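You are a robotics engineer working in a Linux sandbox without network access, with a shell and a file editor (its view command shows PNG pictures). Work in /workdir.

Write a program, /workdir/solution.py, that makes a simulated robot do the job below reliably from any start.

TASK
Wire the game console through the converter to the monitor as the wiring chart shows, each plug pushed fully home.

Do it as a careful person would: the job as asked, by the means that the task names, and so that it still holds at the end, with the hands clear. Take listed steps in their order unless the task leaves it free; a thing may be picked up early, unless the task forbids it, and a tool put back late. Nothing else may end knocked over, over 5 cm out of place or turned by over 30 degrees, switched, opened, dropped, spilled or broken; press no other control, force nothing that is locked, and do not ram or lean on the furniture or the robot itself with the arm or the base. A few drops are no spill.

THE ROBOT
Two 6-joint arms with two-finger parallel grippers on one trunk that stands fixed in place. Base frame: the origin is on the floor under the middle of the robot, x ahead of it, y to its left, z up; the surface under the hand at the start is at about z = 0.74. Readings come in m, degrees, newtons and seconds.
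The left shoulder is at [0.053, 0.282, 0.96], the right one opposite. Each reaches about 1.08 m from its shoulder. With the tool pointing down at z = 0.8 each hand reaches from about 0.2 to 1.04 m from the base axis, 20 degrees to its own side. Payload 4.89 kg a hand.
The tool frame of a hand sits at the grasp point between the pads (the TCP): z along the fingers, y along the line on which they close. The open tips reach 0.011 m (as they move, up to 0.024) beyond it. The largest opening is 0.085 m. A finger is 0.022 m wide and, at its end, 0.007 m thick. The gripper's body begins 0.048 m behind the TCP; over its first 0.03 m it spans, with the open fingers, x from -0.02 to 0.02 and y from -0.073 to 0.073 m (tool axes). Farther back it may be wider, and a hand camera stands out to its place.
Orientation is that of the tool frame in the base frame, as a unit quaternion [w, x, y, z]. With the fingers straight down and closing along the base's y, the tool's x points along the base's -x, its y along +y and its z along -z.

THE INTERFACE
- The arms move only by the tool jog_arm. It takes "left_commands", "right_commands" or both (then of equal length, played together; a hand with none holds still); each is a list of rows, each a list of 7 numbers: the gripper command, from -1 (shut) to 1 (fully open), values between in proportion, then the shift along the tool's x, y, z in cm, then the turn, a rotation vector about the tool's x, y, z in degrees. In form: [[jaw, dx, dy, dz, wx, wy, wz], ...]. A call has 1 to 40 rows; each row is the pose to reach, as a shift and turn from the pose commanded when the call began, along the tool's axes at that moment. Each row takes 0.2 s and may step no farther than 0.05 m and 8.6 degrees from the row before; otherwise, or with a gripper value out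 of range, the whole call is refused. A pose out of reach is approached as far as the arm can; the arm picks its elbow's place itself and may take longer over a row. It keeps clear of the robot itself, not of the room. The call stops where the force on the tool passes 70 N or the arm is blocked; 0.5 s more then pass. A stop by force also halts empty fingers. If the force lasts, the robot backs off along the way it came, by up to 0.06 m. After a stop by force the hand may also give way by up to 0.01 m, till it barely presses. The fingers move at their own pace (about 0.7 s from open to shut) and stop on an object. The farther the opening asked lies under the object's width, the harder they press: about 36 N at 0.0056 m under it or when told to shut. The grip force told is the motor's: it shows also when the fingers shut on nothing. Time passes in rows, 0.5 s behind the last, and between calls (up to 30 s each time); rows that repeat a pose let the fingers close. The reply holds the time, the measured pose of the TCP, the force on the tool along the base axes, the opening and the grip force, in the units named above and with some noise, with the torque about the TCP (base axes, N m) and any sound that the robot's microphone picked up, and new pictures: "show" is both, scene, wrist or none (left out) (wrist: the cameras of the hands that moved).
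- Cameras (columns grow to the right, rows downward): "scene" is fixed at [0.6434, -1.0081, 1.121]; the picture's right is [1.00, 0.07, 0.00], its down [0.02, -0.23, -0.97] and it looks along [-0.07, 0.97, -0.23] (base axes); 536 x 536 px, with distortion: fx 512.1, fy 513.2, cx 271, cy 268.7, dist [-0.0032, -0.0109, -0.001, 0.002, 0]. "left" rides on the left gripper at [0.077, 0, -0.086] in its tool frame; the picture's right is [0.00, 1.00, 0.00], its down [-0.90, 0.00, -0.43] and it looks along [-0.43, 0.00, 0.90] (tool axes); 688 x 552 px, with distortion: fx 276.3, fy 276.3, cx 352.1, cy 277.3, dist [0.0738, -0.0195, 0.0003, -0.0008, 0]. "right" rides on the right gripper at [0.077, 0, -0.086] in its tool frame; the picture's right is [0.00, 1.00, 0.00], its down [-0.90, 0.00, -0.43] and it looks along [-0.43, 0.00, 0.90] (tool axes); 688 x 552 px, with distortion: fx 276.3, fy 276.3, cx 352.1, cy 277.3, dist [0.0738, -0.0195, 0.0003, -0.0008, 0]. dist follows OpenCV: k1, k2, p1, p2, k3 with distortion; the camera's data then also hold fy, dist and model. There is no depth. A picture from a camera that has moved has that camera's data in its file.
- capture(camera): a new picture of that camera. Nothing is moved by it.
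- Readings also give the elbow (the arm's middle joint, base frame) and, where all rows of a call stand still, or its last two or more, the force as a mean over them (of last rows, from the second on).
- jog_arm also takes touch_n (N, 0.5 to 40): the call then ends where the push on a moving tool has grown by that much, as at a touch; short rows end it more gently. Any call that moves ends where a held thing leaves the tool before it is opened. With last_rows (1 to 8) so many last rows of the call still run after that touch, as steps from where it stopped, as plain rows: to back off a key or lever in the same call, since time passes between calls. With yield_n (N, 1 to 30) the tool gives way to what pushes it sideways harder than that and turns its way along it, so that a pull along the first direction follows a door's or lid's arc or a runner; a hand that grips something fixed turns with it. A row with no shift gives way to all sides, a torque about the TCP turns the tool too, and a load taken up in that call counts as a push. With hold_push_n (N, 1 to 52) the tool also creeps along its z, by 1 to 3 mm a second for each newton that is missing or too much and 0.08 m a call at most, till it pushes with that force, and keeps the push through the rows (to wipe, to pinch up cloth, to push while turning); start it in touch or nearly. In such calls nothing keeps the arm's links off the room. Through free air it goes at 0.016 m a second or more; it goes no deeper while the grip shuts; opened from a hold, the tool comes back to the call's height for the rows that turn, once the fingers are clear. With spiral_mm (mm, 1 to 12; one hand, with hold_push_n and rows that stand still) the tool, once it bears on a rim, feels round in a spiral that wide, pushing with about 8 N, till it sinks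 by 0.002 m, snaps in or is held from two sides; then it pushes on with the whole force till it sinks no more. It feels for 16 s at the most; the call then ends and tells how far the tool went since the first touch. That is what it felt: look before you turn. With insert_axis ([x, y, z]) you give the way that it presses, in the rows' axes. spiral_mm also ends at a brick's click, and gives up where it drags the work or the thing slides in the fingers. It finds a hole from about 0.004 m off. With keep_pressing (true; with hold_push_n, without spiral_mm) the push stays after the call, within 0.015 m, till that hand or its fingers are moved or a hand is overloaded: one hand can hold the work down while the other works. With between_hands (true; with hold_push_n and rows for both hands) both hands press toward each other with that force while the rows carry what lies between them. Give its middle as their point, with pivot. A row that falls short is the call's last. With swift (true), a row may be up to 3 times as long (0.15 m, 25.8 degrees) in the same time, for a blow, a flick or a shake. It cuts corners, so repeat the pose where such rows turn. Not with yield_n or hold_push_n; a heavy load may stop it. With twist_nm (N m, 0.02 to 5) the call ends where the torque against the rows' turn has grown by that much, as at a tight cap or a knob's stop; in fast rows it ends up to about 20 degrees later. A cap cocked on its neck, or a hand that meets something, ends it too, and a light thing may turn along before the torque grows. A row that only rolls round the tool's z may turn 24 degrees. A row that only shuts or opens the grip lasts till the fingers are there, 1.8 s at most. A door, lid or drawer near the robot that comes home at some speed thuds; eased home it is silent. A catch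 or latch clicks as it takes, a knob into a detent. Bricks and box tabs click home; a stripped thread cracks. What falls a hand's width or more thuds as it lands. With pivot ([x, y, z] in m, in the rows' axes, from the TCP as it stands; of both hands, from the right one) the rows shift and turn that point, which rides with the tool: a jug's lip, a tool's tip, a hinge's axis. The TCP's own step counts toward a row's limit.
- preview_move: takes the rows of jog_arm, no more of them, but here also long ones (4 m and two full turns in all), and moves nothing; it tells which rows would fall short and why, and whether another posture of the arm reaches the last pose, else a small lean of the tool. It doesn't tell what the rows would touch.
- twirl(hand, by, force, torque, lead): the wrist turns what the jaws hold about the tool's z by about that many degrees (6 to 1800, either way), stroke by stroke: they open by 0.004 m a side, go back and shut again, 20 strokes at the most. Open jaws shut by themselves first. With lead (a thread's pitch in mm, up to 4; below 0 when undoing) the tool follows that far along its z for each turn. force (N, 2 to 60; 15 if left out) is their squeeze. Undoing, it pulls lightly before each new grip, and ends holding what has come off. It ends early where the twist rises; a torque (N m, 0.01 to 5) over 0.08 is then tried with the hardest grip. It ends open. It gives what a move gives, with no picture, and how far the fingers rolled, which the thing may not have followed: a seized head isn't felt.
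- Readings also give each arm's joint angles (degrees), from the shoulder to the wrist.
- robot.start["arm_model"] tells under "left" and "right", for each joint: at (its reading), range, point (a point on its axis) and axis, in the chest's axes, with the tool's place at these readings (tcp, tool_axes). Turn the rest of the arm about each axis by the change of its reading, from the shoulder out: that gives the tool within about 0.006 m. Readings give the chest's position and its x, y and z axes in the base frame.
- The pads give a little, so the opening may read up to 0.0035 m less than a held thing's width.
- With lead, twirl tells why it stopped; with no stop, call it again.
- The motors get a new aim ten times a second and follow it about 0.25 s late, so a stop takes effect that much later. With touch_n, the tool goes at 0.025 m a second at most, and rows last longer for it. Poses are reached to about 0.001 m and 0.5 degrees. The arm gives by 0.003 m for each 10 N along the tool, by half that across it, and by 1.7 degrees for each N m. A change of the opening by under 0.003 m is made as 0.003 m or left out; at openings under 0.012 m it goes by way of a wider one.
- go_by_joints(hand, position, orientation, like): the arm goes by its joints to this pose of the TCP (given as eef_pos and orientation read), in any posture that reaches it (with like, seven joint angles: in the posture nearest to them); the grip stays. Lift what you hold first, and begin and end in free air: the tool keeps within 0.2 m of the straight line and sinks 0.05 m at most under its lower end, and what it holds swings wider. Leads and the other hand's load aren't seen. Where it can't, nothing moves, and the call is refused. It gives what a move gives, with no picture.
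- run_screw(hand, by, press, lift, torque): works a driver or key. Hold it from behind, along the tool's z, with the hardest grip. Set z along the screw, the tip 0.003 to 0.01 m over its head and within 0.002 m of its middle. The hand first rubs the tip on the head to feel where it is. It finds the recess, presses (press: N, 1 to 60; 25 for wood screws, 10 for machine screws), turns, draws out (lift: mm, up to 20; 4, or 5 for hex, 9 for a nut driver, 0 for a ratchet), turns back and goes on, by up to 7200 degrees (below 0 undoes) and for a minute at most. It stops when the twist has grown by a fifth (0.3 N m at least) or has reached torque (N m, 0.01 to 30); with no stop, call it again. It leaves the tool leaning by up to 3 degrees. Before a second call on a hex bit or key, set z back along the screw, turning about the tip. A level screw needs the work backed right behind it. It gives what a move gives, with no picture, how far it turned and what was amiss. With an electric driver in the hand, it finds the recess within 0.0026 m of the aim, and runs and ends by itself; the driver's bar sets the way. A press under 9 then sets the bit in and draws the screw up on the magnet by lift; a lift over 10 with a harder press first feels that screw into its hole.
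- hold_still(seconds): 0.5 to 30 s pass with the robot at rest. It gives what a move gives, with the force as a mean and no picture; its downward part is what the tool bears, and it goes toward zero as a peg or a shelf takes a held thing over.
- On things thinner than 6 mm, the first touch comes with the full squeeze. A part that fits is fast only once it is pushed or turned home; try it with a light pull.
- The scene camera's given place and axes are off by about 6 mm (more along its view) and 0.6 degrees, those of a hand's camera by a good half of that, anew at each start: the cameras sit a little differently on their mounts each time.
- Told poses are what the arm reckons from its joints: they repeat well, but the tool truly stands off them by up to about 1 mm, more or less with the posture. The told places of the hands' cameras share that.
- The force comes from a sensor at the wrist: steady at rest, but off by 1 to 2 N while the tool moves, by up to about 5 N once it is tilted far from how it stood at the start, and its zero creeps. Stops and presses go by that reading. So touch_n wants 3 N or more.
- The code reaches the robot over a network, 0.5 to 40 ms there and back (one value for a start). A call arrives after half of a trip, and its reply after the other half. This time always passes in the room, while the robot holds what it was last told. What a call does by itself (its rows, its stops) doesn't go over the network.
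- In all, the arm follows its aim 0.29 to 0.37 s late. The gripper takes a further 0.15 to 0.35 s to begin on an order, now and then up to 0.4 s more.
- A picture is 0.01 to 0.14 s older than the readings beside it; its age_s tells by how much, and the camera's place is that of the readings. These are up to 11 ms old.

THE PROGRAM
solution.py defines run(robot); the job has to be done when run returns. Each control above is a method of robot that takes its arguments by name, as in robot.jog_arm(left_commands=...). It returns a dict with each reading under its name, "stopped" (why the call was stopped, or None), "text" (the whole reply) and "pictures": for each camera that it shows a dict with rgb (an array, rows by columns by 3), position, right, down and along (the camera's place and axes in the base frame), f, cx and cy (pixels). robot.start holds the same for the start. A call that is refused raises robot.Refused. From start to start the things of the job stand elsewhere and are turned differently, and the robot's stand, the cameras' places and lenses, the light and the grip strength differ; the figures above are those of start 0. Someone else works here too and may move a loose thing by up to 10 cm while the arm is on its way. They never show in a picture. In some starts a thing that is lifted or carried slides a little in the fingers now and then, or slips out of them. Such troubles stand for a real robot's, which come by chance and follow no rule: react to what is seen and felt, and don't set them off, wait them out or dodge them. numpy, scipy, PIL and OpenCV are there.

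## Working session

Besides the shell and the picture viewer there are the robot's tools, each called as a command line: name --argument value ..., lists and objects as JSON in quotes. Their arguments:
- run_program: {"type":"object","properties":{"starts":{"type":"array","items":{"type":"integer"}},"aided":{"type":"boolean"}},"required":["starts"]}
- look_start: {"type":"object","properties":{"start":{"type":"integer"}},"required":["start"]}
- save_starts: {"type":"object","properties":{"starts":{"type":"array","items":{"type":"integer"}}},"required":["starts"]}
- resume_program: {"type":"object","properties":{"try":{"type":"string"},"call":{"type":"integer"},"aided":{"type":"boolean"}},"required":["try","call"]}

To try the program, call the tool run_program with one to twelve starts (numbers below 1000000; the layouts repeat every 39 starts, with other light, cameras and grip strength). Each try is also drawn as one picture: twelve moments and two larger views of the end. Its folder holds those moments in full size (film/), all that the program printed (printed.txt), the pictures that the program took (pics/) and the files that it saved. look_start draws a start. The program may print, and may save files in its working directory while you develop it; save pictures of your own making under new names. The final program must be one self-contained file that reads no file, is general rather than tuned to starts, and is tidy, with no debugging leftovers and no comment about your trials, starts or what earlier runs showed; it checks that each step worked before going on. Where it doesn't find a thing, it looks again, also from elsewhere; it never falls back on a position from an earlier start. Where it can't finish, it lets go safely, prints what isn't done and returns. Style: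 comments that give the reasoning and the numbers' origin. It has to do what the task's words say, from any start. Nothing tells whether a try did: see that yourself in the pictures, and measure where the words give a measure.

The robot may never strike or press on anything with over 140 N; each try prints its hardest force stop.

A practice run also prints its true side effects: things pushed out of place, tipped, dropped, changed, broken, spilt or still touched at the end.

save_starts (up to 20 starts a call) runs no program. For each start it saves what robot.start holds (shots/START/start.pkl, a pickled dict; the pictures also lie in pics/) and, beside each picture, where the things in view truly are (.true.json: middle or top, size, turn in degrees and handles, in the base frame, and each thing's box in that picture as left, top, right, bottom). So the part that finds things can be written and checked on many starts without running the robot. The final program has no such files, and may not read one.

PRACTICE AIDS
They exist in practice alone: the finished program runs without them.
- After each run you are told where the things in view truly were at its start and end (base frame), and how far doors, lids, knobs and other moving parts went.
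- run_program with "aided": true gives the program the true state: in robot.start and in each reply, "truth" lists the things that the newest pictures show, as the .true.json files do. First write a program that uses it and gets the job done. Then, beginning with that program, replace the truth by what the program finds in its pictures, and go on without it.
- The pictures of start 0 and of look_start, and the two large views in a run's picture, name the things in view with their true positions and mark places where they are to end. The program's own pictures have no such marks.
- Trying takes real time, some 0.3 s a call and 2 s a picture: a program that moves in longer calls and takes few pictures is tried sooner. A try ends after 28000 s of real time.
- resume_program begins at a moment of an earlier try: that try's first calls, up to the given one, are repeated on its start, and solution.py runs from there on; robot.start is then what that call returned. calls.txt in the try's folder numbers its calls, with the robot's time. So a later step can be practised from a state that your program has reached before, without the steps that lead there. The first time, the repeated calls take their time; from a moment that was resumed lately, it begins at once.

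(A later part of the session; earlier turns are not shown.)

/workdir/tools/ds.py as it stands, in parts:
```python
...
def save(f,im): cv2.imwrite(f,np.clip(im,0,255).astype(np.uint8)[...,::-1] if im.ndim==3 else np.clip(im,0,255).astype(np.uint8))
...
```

run_program --starts '[312,329,330,331,332,333,334,337,338,339,340,341]' --aided false

```text
start 312: the program ran to its end; ended at 376 s after 154 calls; force stops 0; side effects: none; picture: runs/041_start312/film.png
truly, at the start (base frame, m): video lead middle [0.488, 0.18, 0.743]; video lead plug middle [0.479, 0.04, 0.747], turned -171.0 degrees; video lead plug middle [0.542, 0.05, 0.747], turned -171.0 degrees; sound lead middle [0.493, -0.089, 0.742]; sound lead plug middle [0.614, -0.259, 0.746], turned -162.0 degrees; sound lead plug middle [0.655, -0.246, 0.746], turned -162.0 degrees; power lead middle [0.688, -0.153, 0.742]; power lead plug middle [0.584, -0.095, 0.746], turned 65.0 degrees; power lead plug middle [0.603, -0.056, 0.745], turned 65.0 degrees; screen lead middle [0.818, -0.242, 0.742]; screen lead plug middle [0.724, -0.135, 0.745], turned 32.0 degrees; screen lead plug middle [0.762, -0.112, 0.745], turned 32.0 degrees; light switch rocker middle [0.837, 0.342, 1.193], turned to 7.0 degrees (shut -7.0, open 7.0); game console middle [0.602, 0.251, 0.774], turned -41.0 degrees; door lever middle [0.573, 0.66, 1.021], turned to -0.0 degrees (shut 0.0, open 40.0)
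truly, at the end (base frame, m): video lead middle [0.531, 0.111, 0.755]; video lead plug middle [0.648, 0.046, 0.776], turned -46.0 degrees; video lead plug middle [0.578, 0.089, 0.773], turned -33.0 degrees; sound lead middle [0.619, -0.174, 0.749]; sound lead plug middle [0.912, -0.207, 0.774], turned -51.0 degrees; sound lead plug middle [0.528, 0.13, 0.774], turned -33.0 degrees; power lead middle [0.658, -0.113, 0.756]; power lead plug middle [0.691, 0.01, 0.774], turned -44.0 degrees; power lead plug middle [0.805, -0.078, 0.774], turned -51.0 degrees; screen lead middle [0.709, -0.187, 0.753]; screen lead plug middle [0.725, -0.025, 0.774], turned -45.0 degrees; screen lead plug middle [0.875, -0.165, 0.774], turned -51.0 degrees; door lever middle [0.573, 0.66, 1.021], turned to -0.0 degrees (shut 0.0, open 40.0); door middle [0.369, 0.864, 0.999], turned to 0.0 degrees (shut 0.0, open 100.0)
truly, parts that move: light switch rocker turns from -7 (shut) to 7 (open) degrees: 7 at the start, 7 to 7 on the way, 7 at the end; door lever turns from 0 (shut) to 40 (open) degrees: -0 at the start, -0 to -0 on the way, -0 at the end; door turns from 0 (shut) to 100 (open) degrees: 0 at the start, 0 to 0 on the way, 0 at the end

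start 329: the program ran to its end; ended at 429 s after 178 calls; force stops 0; side effects: none; picture: runs/041_start329/film.png
truly, at the start (base frame, m): video lead middle [0.4, 0.116, 0.741]; video lead plug middle [0.468, -0.006, 0.747], turned -138.0 degrees; video lead plug middle [0.515, 0.037, 0.747], turned -138.0 degrees; sound lead middle [0.39, -0.053, 0.742]; sound lead plug middle [0.521, -0.234, 0.746], turned -138.0 degrees; sound lead plug middle [0.554, -0.205, 0.746], turned -138.0 degrees; power lead middle [0.683, -0.187, 0.742]; power lead plug middle [0.6, -0.09, 0.746], turned 33.0 degrees; power lead plug middle [0.639, -0.069, 0.745], turned 33.0 degrees; screen lead middle [0.798, -0.305, 0.742]; screen lead plug middle [0.757, -0.169, 0.745], turned 17.0 degrees; screen lead plug middle [0.779, -0.169, 0.745], turned 12.0 degrees; game console middle [0.618, 0.198, 0.774], turned -42.0 degrees; light switch rocker middle [0.837, 0.271, 1.193], turned to 7.0 degrees (shut -7.0, open 7.0); door lever middle [0.573, 0.589, 1.021], turned to -0.0 degrees (shut 0.0, open 40.0)
truly, at the end (base frame, m): video lead middle [0.508, -0.075, 0.752]; video lead plug middle [0.649, -0.024, 0.774], turned -45.0 degrees; video lead plug middle [0.565, 0.053, 0.774], turned -42.0 degrees; sound lead middle [0.602, -0.182, 0.751]; sound lead plug middle [0.926, -0.255, 0.774], turned -55.0 degrees; sound lead plug middle [0.521, 0.1, 0.774], turned -42.0 degrees; power lead middle [0.69, -0.184, 0.756]; power lead plug middle [0.691, -0.061, 0.774], turned -45.0 degrees; power lead plug middle [0.827, -0.118, 0.774], turned -55.0 degrees; screen lead middle [0.725, -0.251, 0.754]; screen lead plug middle [0.725, -0.095, 0.774],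 turned -45.0 degrees; screen lead plug middle [0.892, -0.21, 0.774], turned -55.0 degrees; door lever middle [0.573, 0.589, 1.021], turned to -0.0 degrees (shut 0.0, open 40.0); door middle [0.369, 0.793, 0.999], turned to 0.0 degrees (shut 0.0, open 100.0)
truly, parts that move: light switch rocker turns from -7 (shut) to 7 (open) degrees: 7 at the start, 7 to 7 on the way, 7 at the end; door lever turns from 0 (shut) to 40 (open) degrees: -0 at the start, -0 to -0 on the way, -0 at the end; door turns from 0 (shut) to 100 (open) degrees: 0 at the start, 0 to 0 on the way, 0 at the end

start 330: the program ran to its end; ended at 396 s after 163 calls; force stops 0; side effects: none; picture: runs/041_start330/film.png
truly, at the start (base frame, m): video lead middle [0.428, 0.074, 0.743]; video lead plug middle [0.533, -0.02, 0.747], turned -119.0 degrees; video lead plug middle [0.563, 0.036, 0.747], turned -119.0 degrees; sound lead middle [0.433, -0.044, 0.742]; sound lead plug middle [0.559, -0.217, 0.746], turned -155.0 degrees; sound lead plug middle [0.599, -0.198, 0.746], turned -155.0 degrees; power lead middle [0.681, -0.174, 0.742]; power lead plug middle [0.568, -0.118, 0.746], turned 54.0 degrees; power lead plug middle [0.594, -0.083, 0.745], turned 54.0 degrees; screen lead middle [0.791, -0.124, 0.742]; screen lead plug middle [0.668, -0.062, 0.745], turned 62.0 degrees; screen lead plug middle [0.689, -0.023, 0.745], turned 62.0 degrees; game console middle [0.633, 0.265, 0.774], turned -45.0 degrees; light switch rocker middle [0.837, 0.342, 1.193], turned to 7.0 degrees (shut -7.0, open 7.0)
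truly, at the end (base frame, m): video lead middle [0.509, -0.002, 0.751]; video lead plug middle [0.649, 0.046, 0.772], turned -45.0 degrees; video lead plug middle [0.571, 0.124, 0.774], turned -45.0 degrees; sound lead middle [0.607, -0.14, 0.75]; sound lead plug middle [0.904, -0.217, 0.774], turned -44.0 degrees; sound lead plug middle [0.53, 0.174, 0.774], turned -45.0 degrees; power lead middle [0.647, -0.127, 0.756]; power lead plug middle [0.691, 0.01, 0.774], turned -45.0 degrees; power lead plug middle [0.781, -0.103, 0.773], turned -44.0 degrees; screen lead middle [0.798, -0.147, 0.75]; screen lead plug middle [0.725, -0.024, 0.774], turned -45.0 degrees; screen lead plug middle [0.861, -0.18, 0.774], turned -45.0 degrees; door middle [0.369, 0.864, 0.999], turned to 0.0 degrees (shut 0.0, open 100.0)
truly, parts that move: light switch rocker turns from -7 (shut) to 7 (open) degrees: 7 at the start, 7 to 7 on the way, 7 at the end; door turns from 0 (shut) to 100 (open) degrees: 0 at the start, 0 to 0 on the way, 0 at the end
converter SCREEN OUT: the plug slipped in the fingers

start 331: the program ran to its end; ended at 361 s after 149 calls; force stops 0; side effects: none; picture: runs/041_start331/film.png
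truly, at the start (base frame, m): video lead middle [0.473, 0.122, 0.743]; video lead plug middle [0.534, -0.004, 0.747], turned -141.0 degrees; video lead plug middle [0.583, 0.036, 0.747], turned -141.0 degrees; sound lead middle [0.473, -0.012, 0.742]; sound lead plug middle [0.599, -0.185, 0.746], turned -156.0 degrees; sound lead plug middle [0.639, -0.167, 0.746], turned -156.0 degrees; power lead middle [0.669, -0.168, 0.743]; power lead plug middle [0.583, -0.076, 0.746], turned 32.0 degrees; power lead plug middle [0.621, -0.052, 0.745], turned 32.0 degrees; screen lead middle [0.788, -0.199, 0.742]; screen lead plug middle [0.744, -0.064, 0.745], turned 9.0 degrees; screen lead plug middle [0.788, -0.058, 0.745], turned 9.0 degrees; light switch rocker middle [0.872, 0.377, 1.193], turned to 7.0 degrees (shut -7.0, open 7.0); game console middle [0.654, 0.287, 0.774], turned -42.0 degrees; door lever middle [0.609, 0.695, 1.021], turned to -0.0 degrees (shut 0.0, open 40.0)
truly, at the end (base frame, m): video lead middle [0.544, 0.023, 0.752]; video lead plug middle [0.684, 0.082, 0.774], turned -45.0 degrees; video lead plug middle [0.6, 0.143, 0.774], turned -42.0 degrees; sound lead middle [0.678, -0.083, 0.754]; sound lead plug middle [0.953, -0.171, 0.774], turned -49.0 degrees; sound lead plug middle [0.557, 0.19, 0.774], turned -42.0 degrees; power lead middle [0.706, -0.092, 0.757]; power lead plug middle [0.727, 0.045, 0.774], turned -45.0 degrees; power lead plug middle [0.839, -0.047, 0.774], turned -48.0 degrees; screen lead middle [0.746, -0.152, 0.753]; screen lead plug middle [0.761, 0.011, 0.774], turned -45.0 degrees; screen lead plug middle [0.914, -0.131, 0.774], turned -48.0 degrees; door middle [0.404, 0.899, 0.999], turned to 0.0 degrees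 (shut 0.0, open 100.0); door lever middle [0.609, 0.695, 1.021], turned to -0.0 degrees (shut 0.0, open 40.0)
truly, parts that move: light switch rocker turns from -7 (shut) to 7 (open) degrees: 7 at the start, 7 to 7 on the way, 7 at the end; door lever turns from 0 (shut) to 40 (open) degrees: -0 at the start, -0 to -0 on the way, -0 at the end; door turns from 0 (shut) to 100 (open) degrees: 0 at the start, 0 to 0 on the way, 0 at the end

start 332: the program ran to its end; ended at 467 s after 205 calls; force stops 0; side effects: none; picture: runs/041_start332/film.png
truly, at the start (base frame, m): video lead middle [0.475, 0.086, 0.743]; video lead plug middle [0.548, -0.033, 0.747], turned -135.0 degrees; video lead plug middle [0.594, 0.012, 0.747], turned -135.0 degrees; sound lead middle [0.338, 0.031, 0.74]; sound lead plug middle [0.475, -0.145, 0.746], turned -136.0 degrees; sound lead plug middle [0.507, -0.115, 0.746], turned -136.0 degrees; power lead middle [0.673, -0.193, 0.742]; power lead plug middle [0.567, -0.124, 0.746], turned 47.0 degrees; power lead plug middle [0.598, -0.092, 0.745], turned 47.0 degrees; screen lead middle [0.847, -0.165, 0.742]; screen lead plug middle [0.72, -0.102, 0.745], turned 55.0 degrees; screen lead plug middle [0.746, -0.066, 0.745], turned 55.0 degrees; game console middle [0.667, 0.293, 0.774], turned -45.0 degrees; light switch rocker middle [0.837, 0.342, 1.193], turned to 7.0 degrees (shut -7.0, open 7.0)
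truly, at the end (base frame, m): video lead middle [0.519, 0.023, 0.752]; video lead plug middle [0.649, 0.046, 0.774], turned -45.0 degrees; video lead plug middle [0.604, 0.152, 0.774], turned -45.0 degrees; sound lead middle [0.673, -0.071, 0.754]; sound lead plug middle [1.0, -0.088, 0.774], turned -40.0 degrees; sound lead plug middle [0.564, 0.202, 0.774], turned -45.0 degrees; power lead middle [0.738, -0.088, 0.757]; power lead plug middle [0.691, 0.01, 0.774], turned -45.0 degrees; power lead plug middle [0.87, 0.018, 0.774], turned -40.0 degrees; screen lead middle [0.793, -0.151, 0.752]; screen lead plug middle [0.725, -0.024, 0.774], turned -45.0 degrees; screen lead plug middle [0.955, -0.054, 0.774], turned -40.0 degrees; door lever middle [0.573, 0.66, 1.021], turned to -0.0 degrees (shut 0.0, open 40.0); door middle [0.369, 0.864, 0.999], turned to 0.0 degrees (shut 0.0, open 100.0)
truly, parts that move: light switch rocker turns from -7 (shut) to 7 (open) degrees: 7 at the start, 7 to 7 on the way, 7 at the end; door lever turns from 0 (shut) to 40 (open) degrees: -0 at the start, -0 to -0 on the way, -0 at the end; door turns from 0 (shut) to 100 (open) degrees: 0 at the start, 0 to 0 on the way, 0 at the end

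start 333: the program ran to its end; ended at 423 s after 182 calls; force stops 0; side effects: none; picture: runs/041_start333/film.png
truly, at the start (base frame, m): video lead middle [0.418, 0.098, 0.745]; video lead plug middle [0.535, 0.019, 0.747], turned -113.0 degrees; video lead plug middle [0.558, 0.086, 0.747], turned -107.0 degrees; sound lead middle [0.445, 0.015, 0.743]; sound lead plug middle [0.553, -0.182, 0.746], turned -145.0 degrees; sound lead plug middle [0.588, -0.155, 0.746], turned -146.0 degrees; power lead middle [0.604, -0.161, 0.744]; power lead plug middle [0.489, -0.108, 0.746], turned 56.0 degrees; power lead plug middle [0.513, -0.073, 0.746], turned 60.0 degrees; screen lead middle [0.691, -0.195, 0.743]; screen lead plug middle [0.64, -0.066, 0.746], turned 10.0 degrees; screen lead plug middle [0.68, -0.052, 0.745], turned 13.0 degrees; light switch rocker middle [0.802, 0.377, 1.193], turned to 7.0 degrees (shut -7.0, open 7.0); game console middle [0.621, 0.32, 0.774], turned -46.0 degrees; door lever middle [0.538, 0.695, 1.021], turned to -0.0 degrees (shut 0.0, open 40.0)
truly, at the end (base frame, m): video lead middle [0.471, 0.083, 0.752]; video lead plug middle [0.613, 0.082, 0.774], turned -45.0 degrees; video lead plug middle [0.556, 0.18, 0.774], turned -46.0 degrees; sound lead middle [0.602, 0.01, 0.752]; sound lead plug middle [0.893, -0.155, 0.774], turned -53.0 degrees; sound lead plug middle [0.516, 0.23, 0.774], turned -45.0 degrees; power lead middle [0.645, -0.071, 0.761]; power lead plug middle [0.656, 0.045, 0.774], turned -45.0 degrees; power lead plug middle [0.788, -0.024, 0.774], turned -52.0 degrees; screen lead middle [0.69, -0.148, 0.752]; screen lead plug middle [0.69, 0.011, 0.774], turned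 -45.0 degrees; screen lead plug middle [0.857, -0.112, 0.774], turned -52.0 degrees; door lever middle [0.538, 0.695, 1.021], turned to -0.0 degrees (shut 0.0, open 40.0); door middle [0.334, 0.899, 0.999], turned to 0.0 degrees (shut 0.0, open 100.0)
truly, parts that move: light switch rocker turns from -7 (shut) to 7 (open) degrees: 7 at the start, 7 to 7 on the way, 7 at the end; door lever turns from 0 (shut) to 40 (open) degrees: -0 at the start, -0 to -0 on the way, -0 at the end; door turns from 0 (shut) to 100 (open) degrees: 0 at the start, 0 to 0 on the way, 0 at the end

start 334: the program ran to its end; ended at 388 s after 163 calls; force stops 0; side effects: none; picture: runs/041_start334/film.png
truly, at the start (base frame, m): video lead middle [0.411, 0.131, 0.743]; video lead plug middle [0.526, 0.051, 0.747], turned -112.0 degrees; video lead plug middle [0.549, 0.11, 0.747], turned -112.0 degrees; sound lead middle [0.434, -0.035, 0.744]; sound lead plug middle [0.593, -0.178, 0.746], turned -145.0 degrees; sound lead plug middle [0.631, -0.143, 0.746], turned -139.0 degrees; power lead middle [0.569, -0.168, 0.742]; power lead plug middle [0.472, -0.087, 0.746], turned 40.0 degrees; power lead plug middle [0.506, -0.059, 0.745], turned 40.0 degrees; screen lead middle [0.728, -0.17, 0.742]; screen lead plug middle [0.653, -0.05, 0.745], turned 23.0 degrees; screen lead plug middle [0.693, -0.033, 0.745], turned 23.0 degrees; light switch rocker middle [0.837, 0.342, 1.193], turned to 7.0 degrees (shut -7.0, open 7.0); game console middle [0.658, 0.269, 0.774], turned -55.0 degrees; door lever middle [0.573, 0.66, 1.021], turned to -0.0 degrees (shut 0.0, open 40.0)
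truly, at the end (base frame, m): video lead middle [0.508, 0.009, 0.753]; video lead plug middle [0.649, 0.046, 0.774], turned -45.0 degrees; video lead plug middle [0.572, 0.141, 0.774], turned -55.0 degrees; sound lead middle [0.651, -0.103, 0.761]; sound lead plug middle [0.911, -0.199, 0.774], turned -48.0 degrees; sound lead plug middle [0.541, 0.197, 0.774], turned -55.0 degrees; power lead middle [0.66, -0.119, 0.757]; power lead plug middle [0.691, 0.01, 0.774], turned -45.0 degrees; power lead plug middle [0.796, -0.076, 0.774], turned -48.0 degrees; screen lead middle [0.711, -0.189, 0.753]; screen lead plug middle [0.725, -0.025, 0.774], turned -45.0 degrees; screen lead plug middle [0.871, -0.159, 0.774], turned -48.0 degrees; door lever middle [0.573, 0.66, 1.021], turned to -0.0 degrees (shut 0.0, open 40.0); door middle [0.369, 0.864, 0.999], turned to 0.0 degrees (shut 0.0, open 100.0)
truly, parts that move: light switch rocker turns from -7 (shut) to 7 (open) degrees: 7 at the start, 7 to 7 on the way, 7 at the end; door lever turns from 0 (shut) to 40 (open) degrees: -0 at the start, -0 to -0 on the way, -0 at the end; door turns from 0 (shut) to 100 (open) degrees: 0 at the start, 0 to 0 on the way, 0 at the end

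start 337: the program ran to its end; ended at 417 s after 166 calls; force stops 0; side effects: none; picture: runs/041_start337/film.png
truly, at the start (base frame, m): video lead middle [0.462, 0.101, 0.743]; video lead plug middle [0.51, -0.031, 0.747], turned -147.0 degrees; video lead plug middle [0.563, 0.004, 0.747], turned -147.0 degrees; sound lead middle [0.517, -0.106, 0.742]; sound lead plug middle [0.684, -0.252, 0.746], turned -130.0 degrees; sound lead plug middle [0.712, -0.218, 0.746], turned -130.0 degrees; power lead middle [0.715, -0.125, 0.742]; power lead plug middle [0.604, -0.064, 0.746], turned 51.0 degrees; power lead plug middle [0.631, -0.03, 0.745], turned 51.0 degrees; screen lead middle [0.916, -0.161, 0.742]; screen lead plug middle [0.792, -0.093, 0.745], turned 52.0 degrees; screen lead plug middle [0.819, -0.058, 0.745], turned 52.0 degrees; game console middle [0.645, 0.263, 0.774], turned -52.0 degrees; light switch rocker middle [0.837, 0.342, 1.193], turned to 7.0 degrees (shut -7.0, open 7.0)
truly, at the end (base frame, m): video lead middle [0.506, 0.002, 0.754]; video lead plug middle [0.649, 0.046, 0.774], turned -45.0 degrees; video lead plug middle [0.566, 0.131, 0.774], turned -52.0 degrees; sound lead middle [0.655, 0.032, 0.76]; sound lead plug middle [0.991, -0.096, 0.774], turned -43.0 degrees; sound lead plug middle [0.532, 0.186, 0.774], turned -52.0 degrees; power lead middle [0.737, -0.089, 0.757]; power lead plug middle [0.691, 0.01, 0.774], turned -45.0 degrees; power lead plug middle [0.866, 0.016, 0.774], turned -43.0 degrees; screen lead middle [0.787, -0.154, 0.752]; screen lead plug middle [0.725, -0.025, 0.773], turned -45.0 degrees; screen lead plug middle [0.948, -0.06, 0.774], turned -43.0 degrees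; door lever middle [0.573, 0.66, 1.021], turned to -0.0 degrees (shut 0.0, open 40.0); door middle [0.369, 0.864, 0.999], turned to 0.0 degrees (shut 0.0, open 100.0)
truly, parts that move: light switch rocker turns from -7 (shut) to 7 (open) degrees: 7 at the start, 7 to 7 on the way, 7 at the end; door lever turns from 0 (shut) to 40 (open) degrees: -0 at the start, -0 to -0 on the way, -0 at the end; door turns from 0 (shut) to 100 (open) degrees: 0 at the start, 0 to 0 on the way, 0 at the end

start 338: the program ran to its end; ended at 428 s after 183 calls; force stops 0; side effects: none; picture: runs/041_start338/film.png
truly, at the start (base frame, m): video lead middle [0.556, 0.313, 0.743]; video lead plug middle [0.547, 0.173, 0.747], turned -170.0 degrees; video lead plug middle [0.61, 0.184, 0.747], turned -170.0 degrees; sound lead middle [0.483, 0.193, 0.742]; sound lead plug middle [0.452, -0.011, 0.746], turned 149.0 degrees; sound lead plug middle [0.49, -0.033, 0.746], turned 150.0 degrees; power lead middle [0.518, -0.08, 0.742]; power lead plug middle [0.519, 0.047, 0.746], turned -11.0 degrees; power lead plug middle [0.562, 0.038, 0.745], turned -11.0 degrees; screen lead middle [0.676, -0.133, 0.742]; screen lead plug middle [0.618, -0.004, 0.745], turned 15.0 degrees; screen lead plug middle [0.661, 0.008, 0.745], turned 15.0 degrees; rig monitor middle [0.772, -0.215, 0.852], turned -92.0 degrees; game console middle [0.828, 0.234, 0.774], turned -93.0 degrees
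truly, at the end (base frame, m): video lead middle [0.556, 0.144, 0.752]; video lead plug middle [0.691, 0.074, 0.774], turned -90.0 degrees; video lead plug middle [0.684, 0.187, 0.774], turned -93.0 degrees; sound lead middle [0.523, -0.038, 0.749]; sound lead plug middle [0.684, -0.296, 0.774], turned -92.0 degrees; sound lead plug middle [0.694, 0.25, 0.774], turned -93.0 degrees; power lead middle [0.572, -0.051, 0.756]; power lead plug middle [0.696, 0.018, 0.774], turned -90.0 degrees; power lead plug middle [0.687, -0.128, 0.774], turned -92.0 degrees; screen lead middle [0.669, -0.158, 0.75]; screen lead plug middle [0.695, -0.03, 0.774], turned -90.0 degrees; screen lead plug middle [0.683, -0.24, 0.774], turned -92.0 degrees

start 339: the program ran to its end; ended at 523 s after 213 calls; force stops 0; side effects: none; picture: runs/041_start339/film.png
truly, at the start (base frame, m): video lead middle [0.647, 0.132, 0.743]; video lead plug middle [0.644, -0.008, 0.747], turned -168.0 degrees; video lead plug middle [0.706, 0.005, 0.747], turned -168.0 degrees; sound lead middle [0.583, -0.051, 0.742]; sound lead plug middle [0.68, -0.252, 0.746], turned -148.0 degrees; sound lead plug middle [0.718, -0.229, 0.746], turned -148.0 degrees; power lead middle [0.747, -0.181, 0.743]; power lead plug middle [0.638, -0.117, 0.746], turned 51.0 degrees; power lead plug middle [0.666, -0.084, 0.745], turned 50.0 degrees; screen lead middle [0.913, -0.133, 0.742]; screen lead plug middle [0.775, -0.104, 0.745], turned 69.0 degrees; screen lead plug middle [0.79, -0.063, 0.745], turned 69.0 degrees; game console middle [0.73, 0.276, 0.774], turned -51.0 degrees; light switch rocker middle [0.908, 0.342, 1.193], turned to 7.0 degrees (shut -7.0, open 7.0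); door lever middle [0.644, 0.66, 1.021], turned to -0.0 degrees (shut 0.0, open 40.0)
truly, at the end (base frame, m): video lead middle [0.642, 0.112, 0.75]; video lead plug middle [0.719, 0.046, 0.772], turned -45.0 degrees; video lead plug middle [0.655, 0.141, 0.774], turned -51.0 degrees; sound lead middle [0.705, -0.097, 0.752]; sound lead plug middle [0.619, 0.195, 0.774], turned -50.0 degrees; sound lead plug middle [1.001, -0.186, 0.774], turned -45.0 degrees; power lead middle [0.749, -0.124, 0.755]; power lead plug middle [0.762, 0.01, 0.774], turned -45.0 degrees; power lead plug middle [0.88, -0.069, 0.774], turned -45.0 degrees; screen lead middle [0.891, -0.126, 0.75]; screen lead plug middle [0.796, -0.024, 0.774], turned -45.0 degrees; screen lead plug middle [0.96, -0.148, 0.774], turned -44.0 degrees; door lever middle [0.644, 0.66, 1.021], turned to -0.0 degrees (shut 0.0, open 40.0); door middle [0.44, 0.864, 0.999], turned to 0.0 degrees (shut 0.0, open 100.0)
truly, parts that move: light switch rocker turns from -7 (shut) to 7 (open) degrees: 7 at the start, 7 to 7 on the way, 7 at the end; door lever turns from 0 (shut) to 40 (open) degrees: -0 at the start, -0 to -0 on the way, -0 at the end; door turns from 0 (shut) to 100 (open) degrees: 0 at the start, 0 to 0 on the way, 0 at the end
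monitor SOUND IN: the plug slipped in the fingers
console VIDEO OUT: the plug slipped in the fingers

start 340: the program ran to its end; ended at 446 s after 193 calls; force stops 0; side effects: none; picture: runs/041_start340/film.png
truly, at the start (base frame, m): video lead middle [0.497, 0.101, 0.743]; video lead plug middle [0.529, -0.035, 0.747], turned -154.0 degrees; video lead plug middle [0.586, -0.007, 0.747], turned -154.0 degrees; sound lead middle [0.487, -0.084, 0.742]; sound lead plug middle [0.652, -0.223, 0.746], turned -137.0 degrees; sound lead plug middle [0.684, -0.193, 0.746], turned -137.0 degrees; power lead middle [0.714, -0.195, 0.743]; power lead plug middle [0.605, -0.133, 0.746], turned 55.0 degrees; power lead plug middle [0.631, -0.098, 0.745], turned 55.0 degrees; screen lead middle [0.82, -0.211, 0.742]; screen lead plug middle [0.705, -0.129, 0.745], turned 46.0 degrees; screen lead plug middle [0.736, -0.098, 0.745], turned 46.0 degrees; game console middle [0.661, 0.215, 0.774], turned -46.0 degrees; light switch rocker middle [0.872, 0.307, 1.193], turned to 7.0 degrees (shut -7.0, open 7.0); door lever middle [0.609, 0.625, 1.021], turned to -0.0 degrees (shut 0.0, open 40.0)
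truly, at the end (base frame, m): video lead middle [0.543, -0.047, 0.753]; video lead plug middle [0.684, 0.011, 0.774], turned -45.0 degrees; video lead plug middle [0.596, 0.075, 0.774], turned -46.0 degrees; sound lead middle [0.689, -0.178, 0.755]; sound lead plug middle [0.964, -0.239, 0.774], turned -39.0 degrees; sound lead plug middle [0.557, 0.126, 0.774], turned -47.0 degrees; power lead middle [0.695, -0.162, 0.756]; power lead plug middle [0.727, -0.026, 0.774], turned -45.0 degrees; power lead plug middle [0.833, -0.135, 0.774], turned -39.0 degrees; screen lead middle [0.757, -0.231, 0.755]; screen lead plug middle [0.76, -0.06, 0.774], turned -45.0 degrees; screen lead plug middle [0.919, -0.206, 0.774], turned -39.0 degrees; door lever middle [0.609, 0.625, 1.021], turned to -0.0 degrees (shut 0.0, open 40.0); door middle [0.404, 0.829, 0.999], turned to 0.0 degrees (shut 0.0, open 100.0)
truly, parts that move: light switch rocker turns from -7 (shut) to 7 (open) degrees: 7 at the start, 7 to 7 on the way, 7 at the end; door lever turns from 0 (shut) to 40 (open) degrees: -0 at the start, -0 to -0 on the way, -0 at the end; door turns from 0 (shut) to 100 (open) degrees: 0 at the start, 0 to 0 on the way, 0 at the end
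converter SCREEN OUT: the plug slipped in the fingers

start 341: the program ran to its end; ended at 401 s after 167 calls; force stops 0; side effects: none; picture: runs/041_start341/film.png
truly, at the start (base frame, m): video lead middle [0.462, 0.239, 0.742]; video lead plug middle [0.545, 0.126, 0.747], turned -130.0 degrees; video lead plug middle [0.586, 0.175, 0.747], turned -130.0 degrees; sound lead middle [0.527, -0.027, 0.742]; sound lead plug middle [0.689, -0.181, 0.746], turned -128.0 degrees; sound lead plug middle [0.716, -0.147, 0.746], turned -128.0 degrees; power lead middle [0.746, -0.067, 0.742]; power lead plug middle [0.637, -0.005, 0.746], turned 50.0 degrees; power lead plug middle [0.665, 0.029, 0.745], turned 50.0 degrees; screen lead middle [0.851, -0.093, 0.742]; screen lead plug middle [0.75, 0.007, 0.745], turned 37.0 degrees; screen lead plug middle [0.786, 0.033, 0.745], turned 37.0 degrees; game console middle [0.717, 0.365, 0.774], turned -41.0 degrees; door lever middle [0.644, 0.731, 1.021], turned to -0.0 degrees (shut 0.0, open 40.0); light switch rocker middle [0.908, 0.413, 1.193], turned to 7.0 degrees (shut -7.0, open 7.0)
truly, at the end (base frame, m): video lead middle [0.584, 0.093, 0.753]; video lead plug middle [0.719, 0.117, 0.774], turned -45.0 degrees; video lead plug middle [0.664, 0.22, 0.774], turned -41.0 degrees; sound lead middle [0.673, -0.053, 0.749]; sound lead plug middle [0.968, -0.152, 0.774], turned -47.0 degrees; sound lead plug middle [0.621, 0.268, 0.774], turned -41.0 degrees; power lead middle [0.721, -0.058, 0.755]; power lead plug middle [0.762, 0.08, 0.774], turned -45.0 degrees; power lead plug middle [0.851, -0.032, 0.774], turned -47.0 degrees; screen lead middle [0.868, -0.087, 0.752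]; screen lead plug middle [0.796, 0.046, 0.774], turned -45.0 degrees; screen lead plug middle [0.928, -0.113, 0.774], turned -47.0 degrees; door middle [0.44, 0.935, 0.999], turned to 0.0 degrees (shut 0.0, open 100.0); door lever middle [0.644, 0.731, 1.021], turned to -0.0 degrees (shut 0.0, open 40.0)
truly, parts that move: door lever turns from 0 (shut) to 40 (open) degrees: -0 at the start, -0 to -0 on the way, -0 at the end; light switch rocker turns from -7 (shut) to 7 (open) degrees: 7 at the start, 7 to 7 on the way, 7 at the end; door turns from 0 (shut) to 100 (open) degrees: 0 at the start, 0 to 0 on the way, 0 at the end
```

View /workdir/runs/041_start312/film.png

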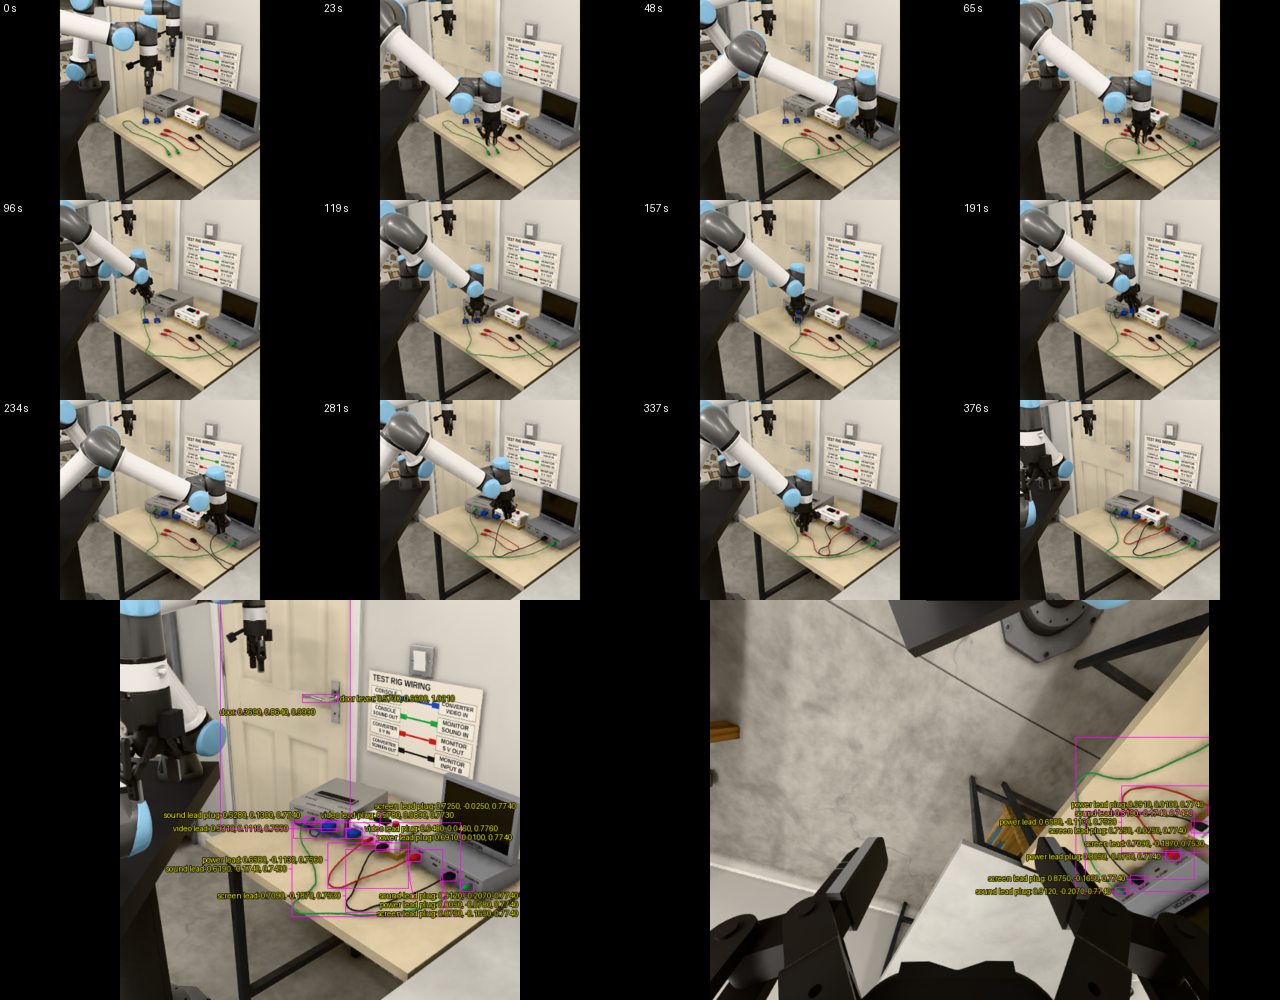

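```bash
cd /workdir; ls runs/041_start312 runs/041_start312/pics | head -80; grep -nE "snap|pop" runs/041_start312/calls.txt | cut -c1-200 | head -20; head -c 1500 runs/041_start312/calls.txt
```

```text
runs/041_start312:
calls.txt
film
film.png
pics
printed.txt
solution.py

runs/041_start312/pics:
000_left.json
000_left.png
000_right.json
000_right.png
000_scene.json
000_scene.png
003_right.json
003_right.png
007_right.json
007_right.png
010_right.json
010_right.png
020_right.json
020_right.png
031_right.json
031_right.png
041_right.json
041_right.png
050_right.json
050_right.png
059_right.json
059_right.png
069_right.json
069_right.png
079_right.json
079_right.png
093_right.json
093_right.png
103_right.json
103_right.png
112_right.json
112_right.png
121_right.json
121_right.png
131_right.json
131_right.png
139_right.json
139_right.png
148_right.json
148_right.png
156_right.json
156_right.png
164_right.json
164_right.png
172_right.json
172_right.png
181_right.json
181_right.png
183_right.json
183_right.png
185_right.json
185_right.png
1 2.9 s jog_arm
2 4.7 s jog_arm
3 5.8 s jog_arm
4 14.8 s jog_arm
5 15.8 s jog_arm
6 22.7 s jog_arm
7 23.7 s jog_arm
8 27.9 s jog_arm
9 29.7 s jog_arm
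10 30.9 s jog_arm
11 33.0 s jog_arm
12 36.2 s jog_arm
13 48.3 s jog_arm
14 49.3 s jog_arm
15 50.9 s jog_arm
16 53.3 s jog_arm
17 56.6 s jog_arm
18 57.6 s jog_arm
19 59.4 s jog_arm
20 60.8 s jog_arm
21 64.9 s jog_arm
22 65.9 s jog_arm
23 69.9 s jog_arm
24 71.5 s jog_arm
25 72.9 s jog_arm
26 74.9 s jog_arm
27 78.0 s jog_arm
28 95.8 s jog_arm
29 96.8 s jog_arm
30 98.5 s jog_arm
31 100.7 s jog_arm
32 104.2 s jog_arm
33 105.4 s jog_arm
34 106.8 s jog_arm
35 111.5 s jog_arm
36 112.5 s jog_arm
37 115.2 s jog_arm
38 116.8 s jog_arm
39 118.9 s jog_arm
40 120.9 s jog_arm
41 124.1 s jog_arm
42 129.3 s jog_arm
43 130.3 s jog_arm
44 131.9 s jog_arm
45 134.3 s jog_arm
46 136.6 s jog_arm
47 137.6 s jog_arm
48 139.2 s jog_arm
49 140.6 s jog_arm
50 145.2 s jog_arm
51 146.3 s jog_arm
52 149.1 s jog_arm
53 150.7 s jog_arm
54 152.7 s jog_arm
55 156.7 s jog_arm
56 158.1 s jog_arm
57 159.3 s jog_arm
58 160.7 s jog_arm
59 162.2 s jog_arm
60 163.2 s jog_arm
61 166.5 s jog_arm
62 168.2 s jog_arm
63 169.6 s jog_arm
64 171.5 s jog_arm
65 174.7 s jog_arm
66 178.7 s jog_arm
67 180.2 s jog_arm
68 183.6 s jog_arm
69 187.1 s jog_arm
70 191.4 s jog_arm
71 192.4 s jog_arm
72 194.0 s jog_arm
73 196.2 s jog_arm
74 198.2 s jog_arm
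75 208.4 s jog_arm
76 210.6 s jog_arm
77 211.8 s jog_arm
78 213.2 s jog_arm
79 216.3 s jog_arm
80 217.3 s jog_arm
81 220.2 s jog_arm
82 
```

```bash
cd /workdir; python - <<'E'
from PIL import Image
ims=[Image.open(f'runs/041_start312/pics/{n}_right.png') for n in (181,183,185)]
crops=[im.crop((150,60,560,330)).resize((1025,675),Image.LANCZOS) for im in ims]
W=Image.new('RGB',(1025,675*3))
for i,c in enumerate(crops): W.paste(c,(0,675*i))
W.save('view/final312.png')
E
```

```text
(no output)
```

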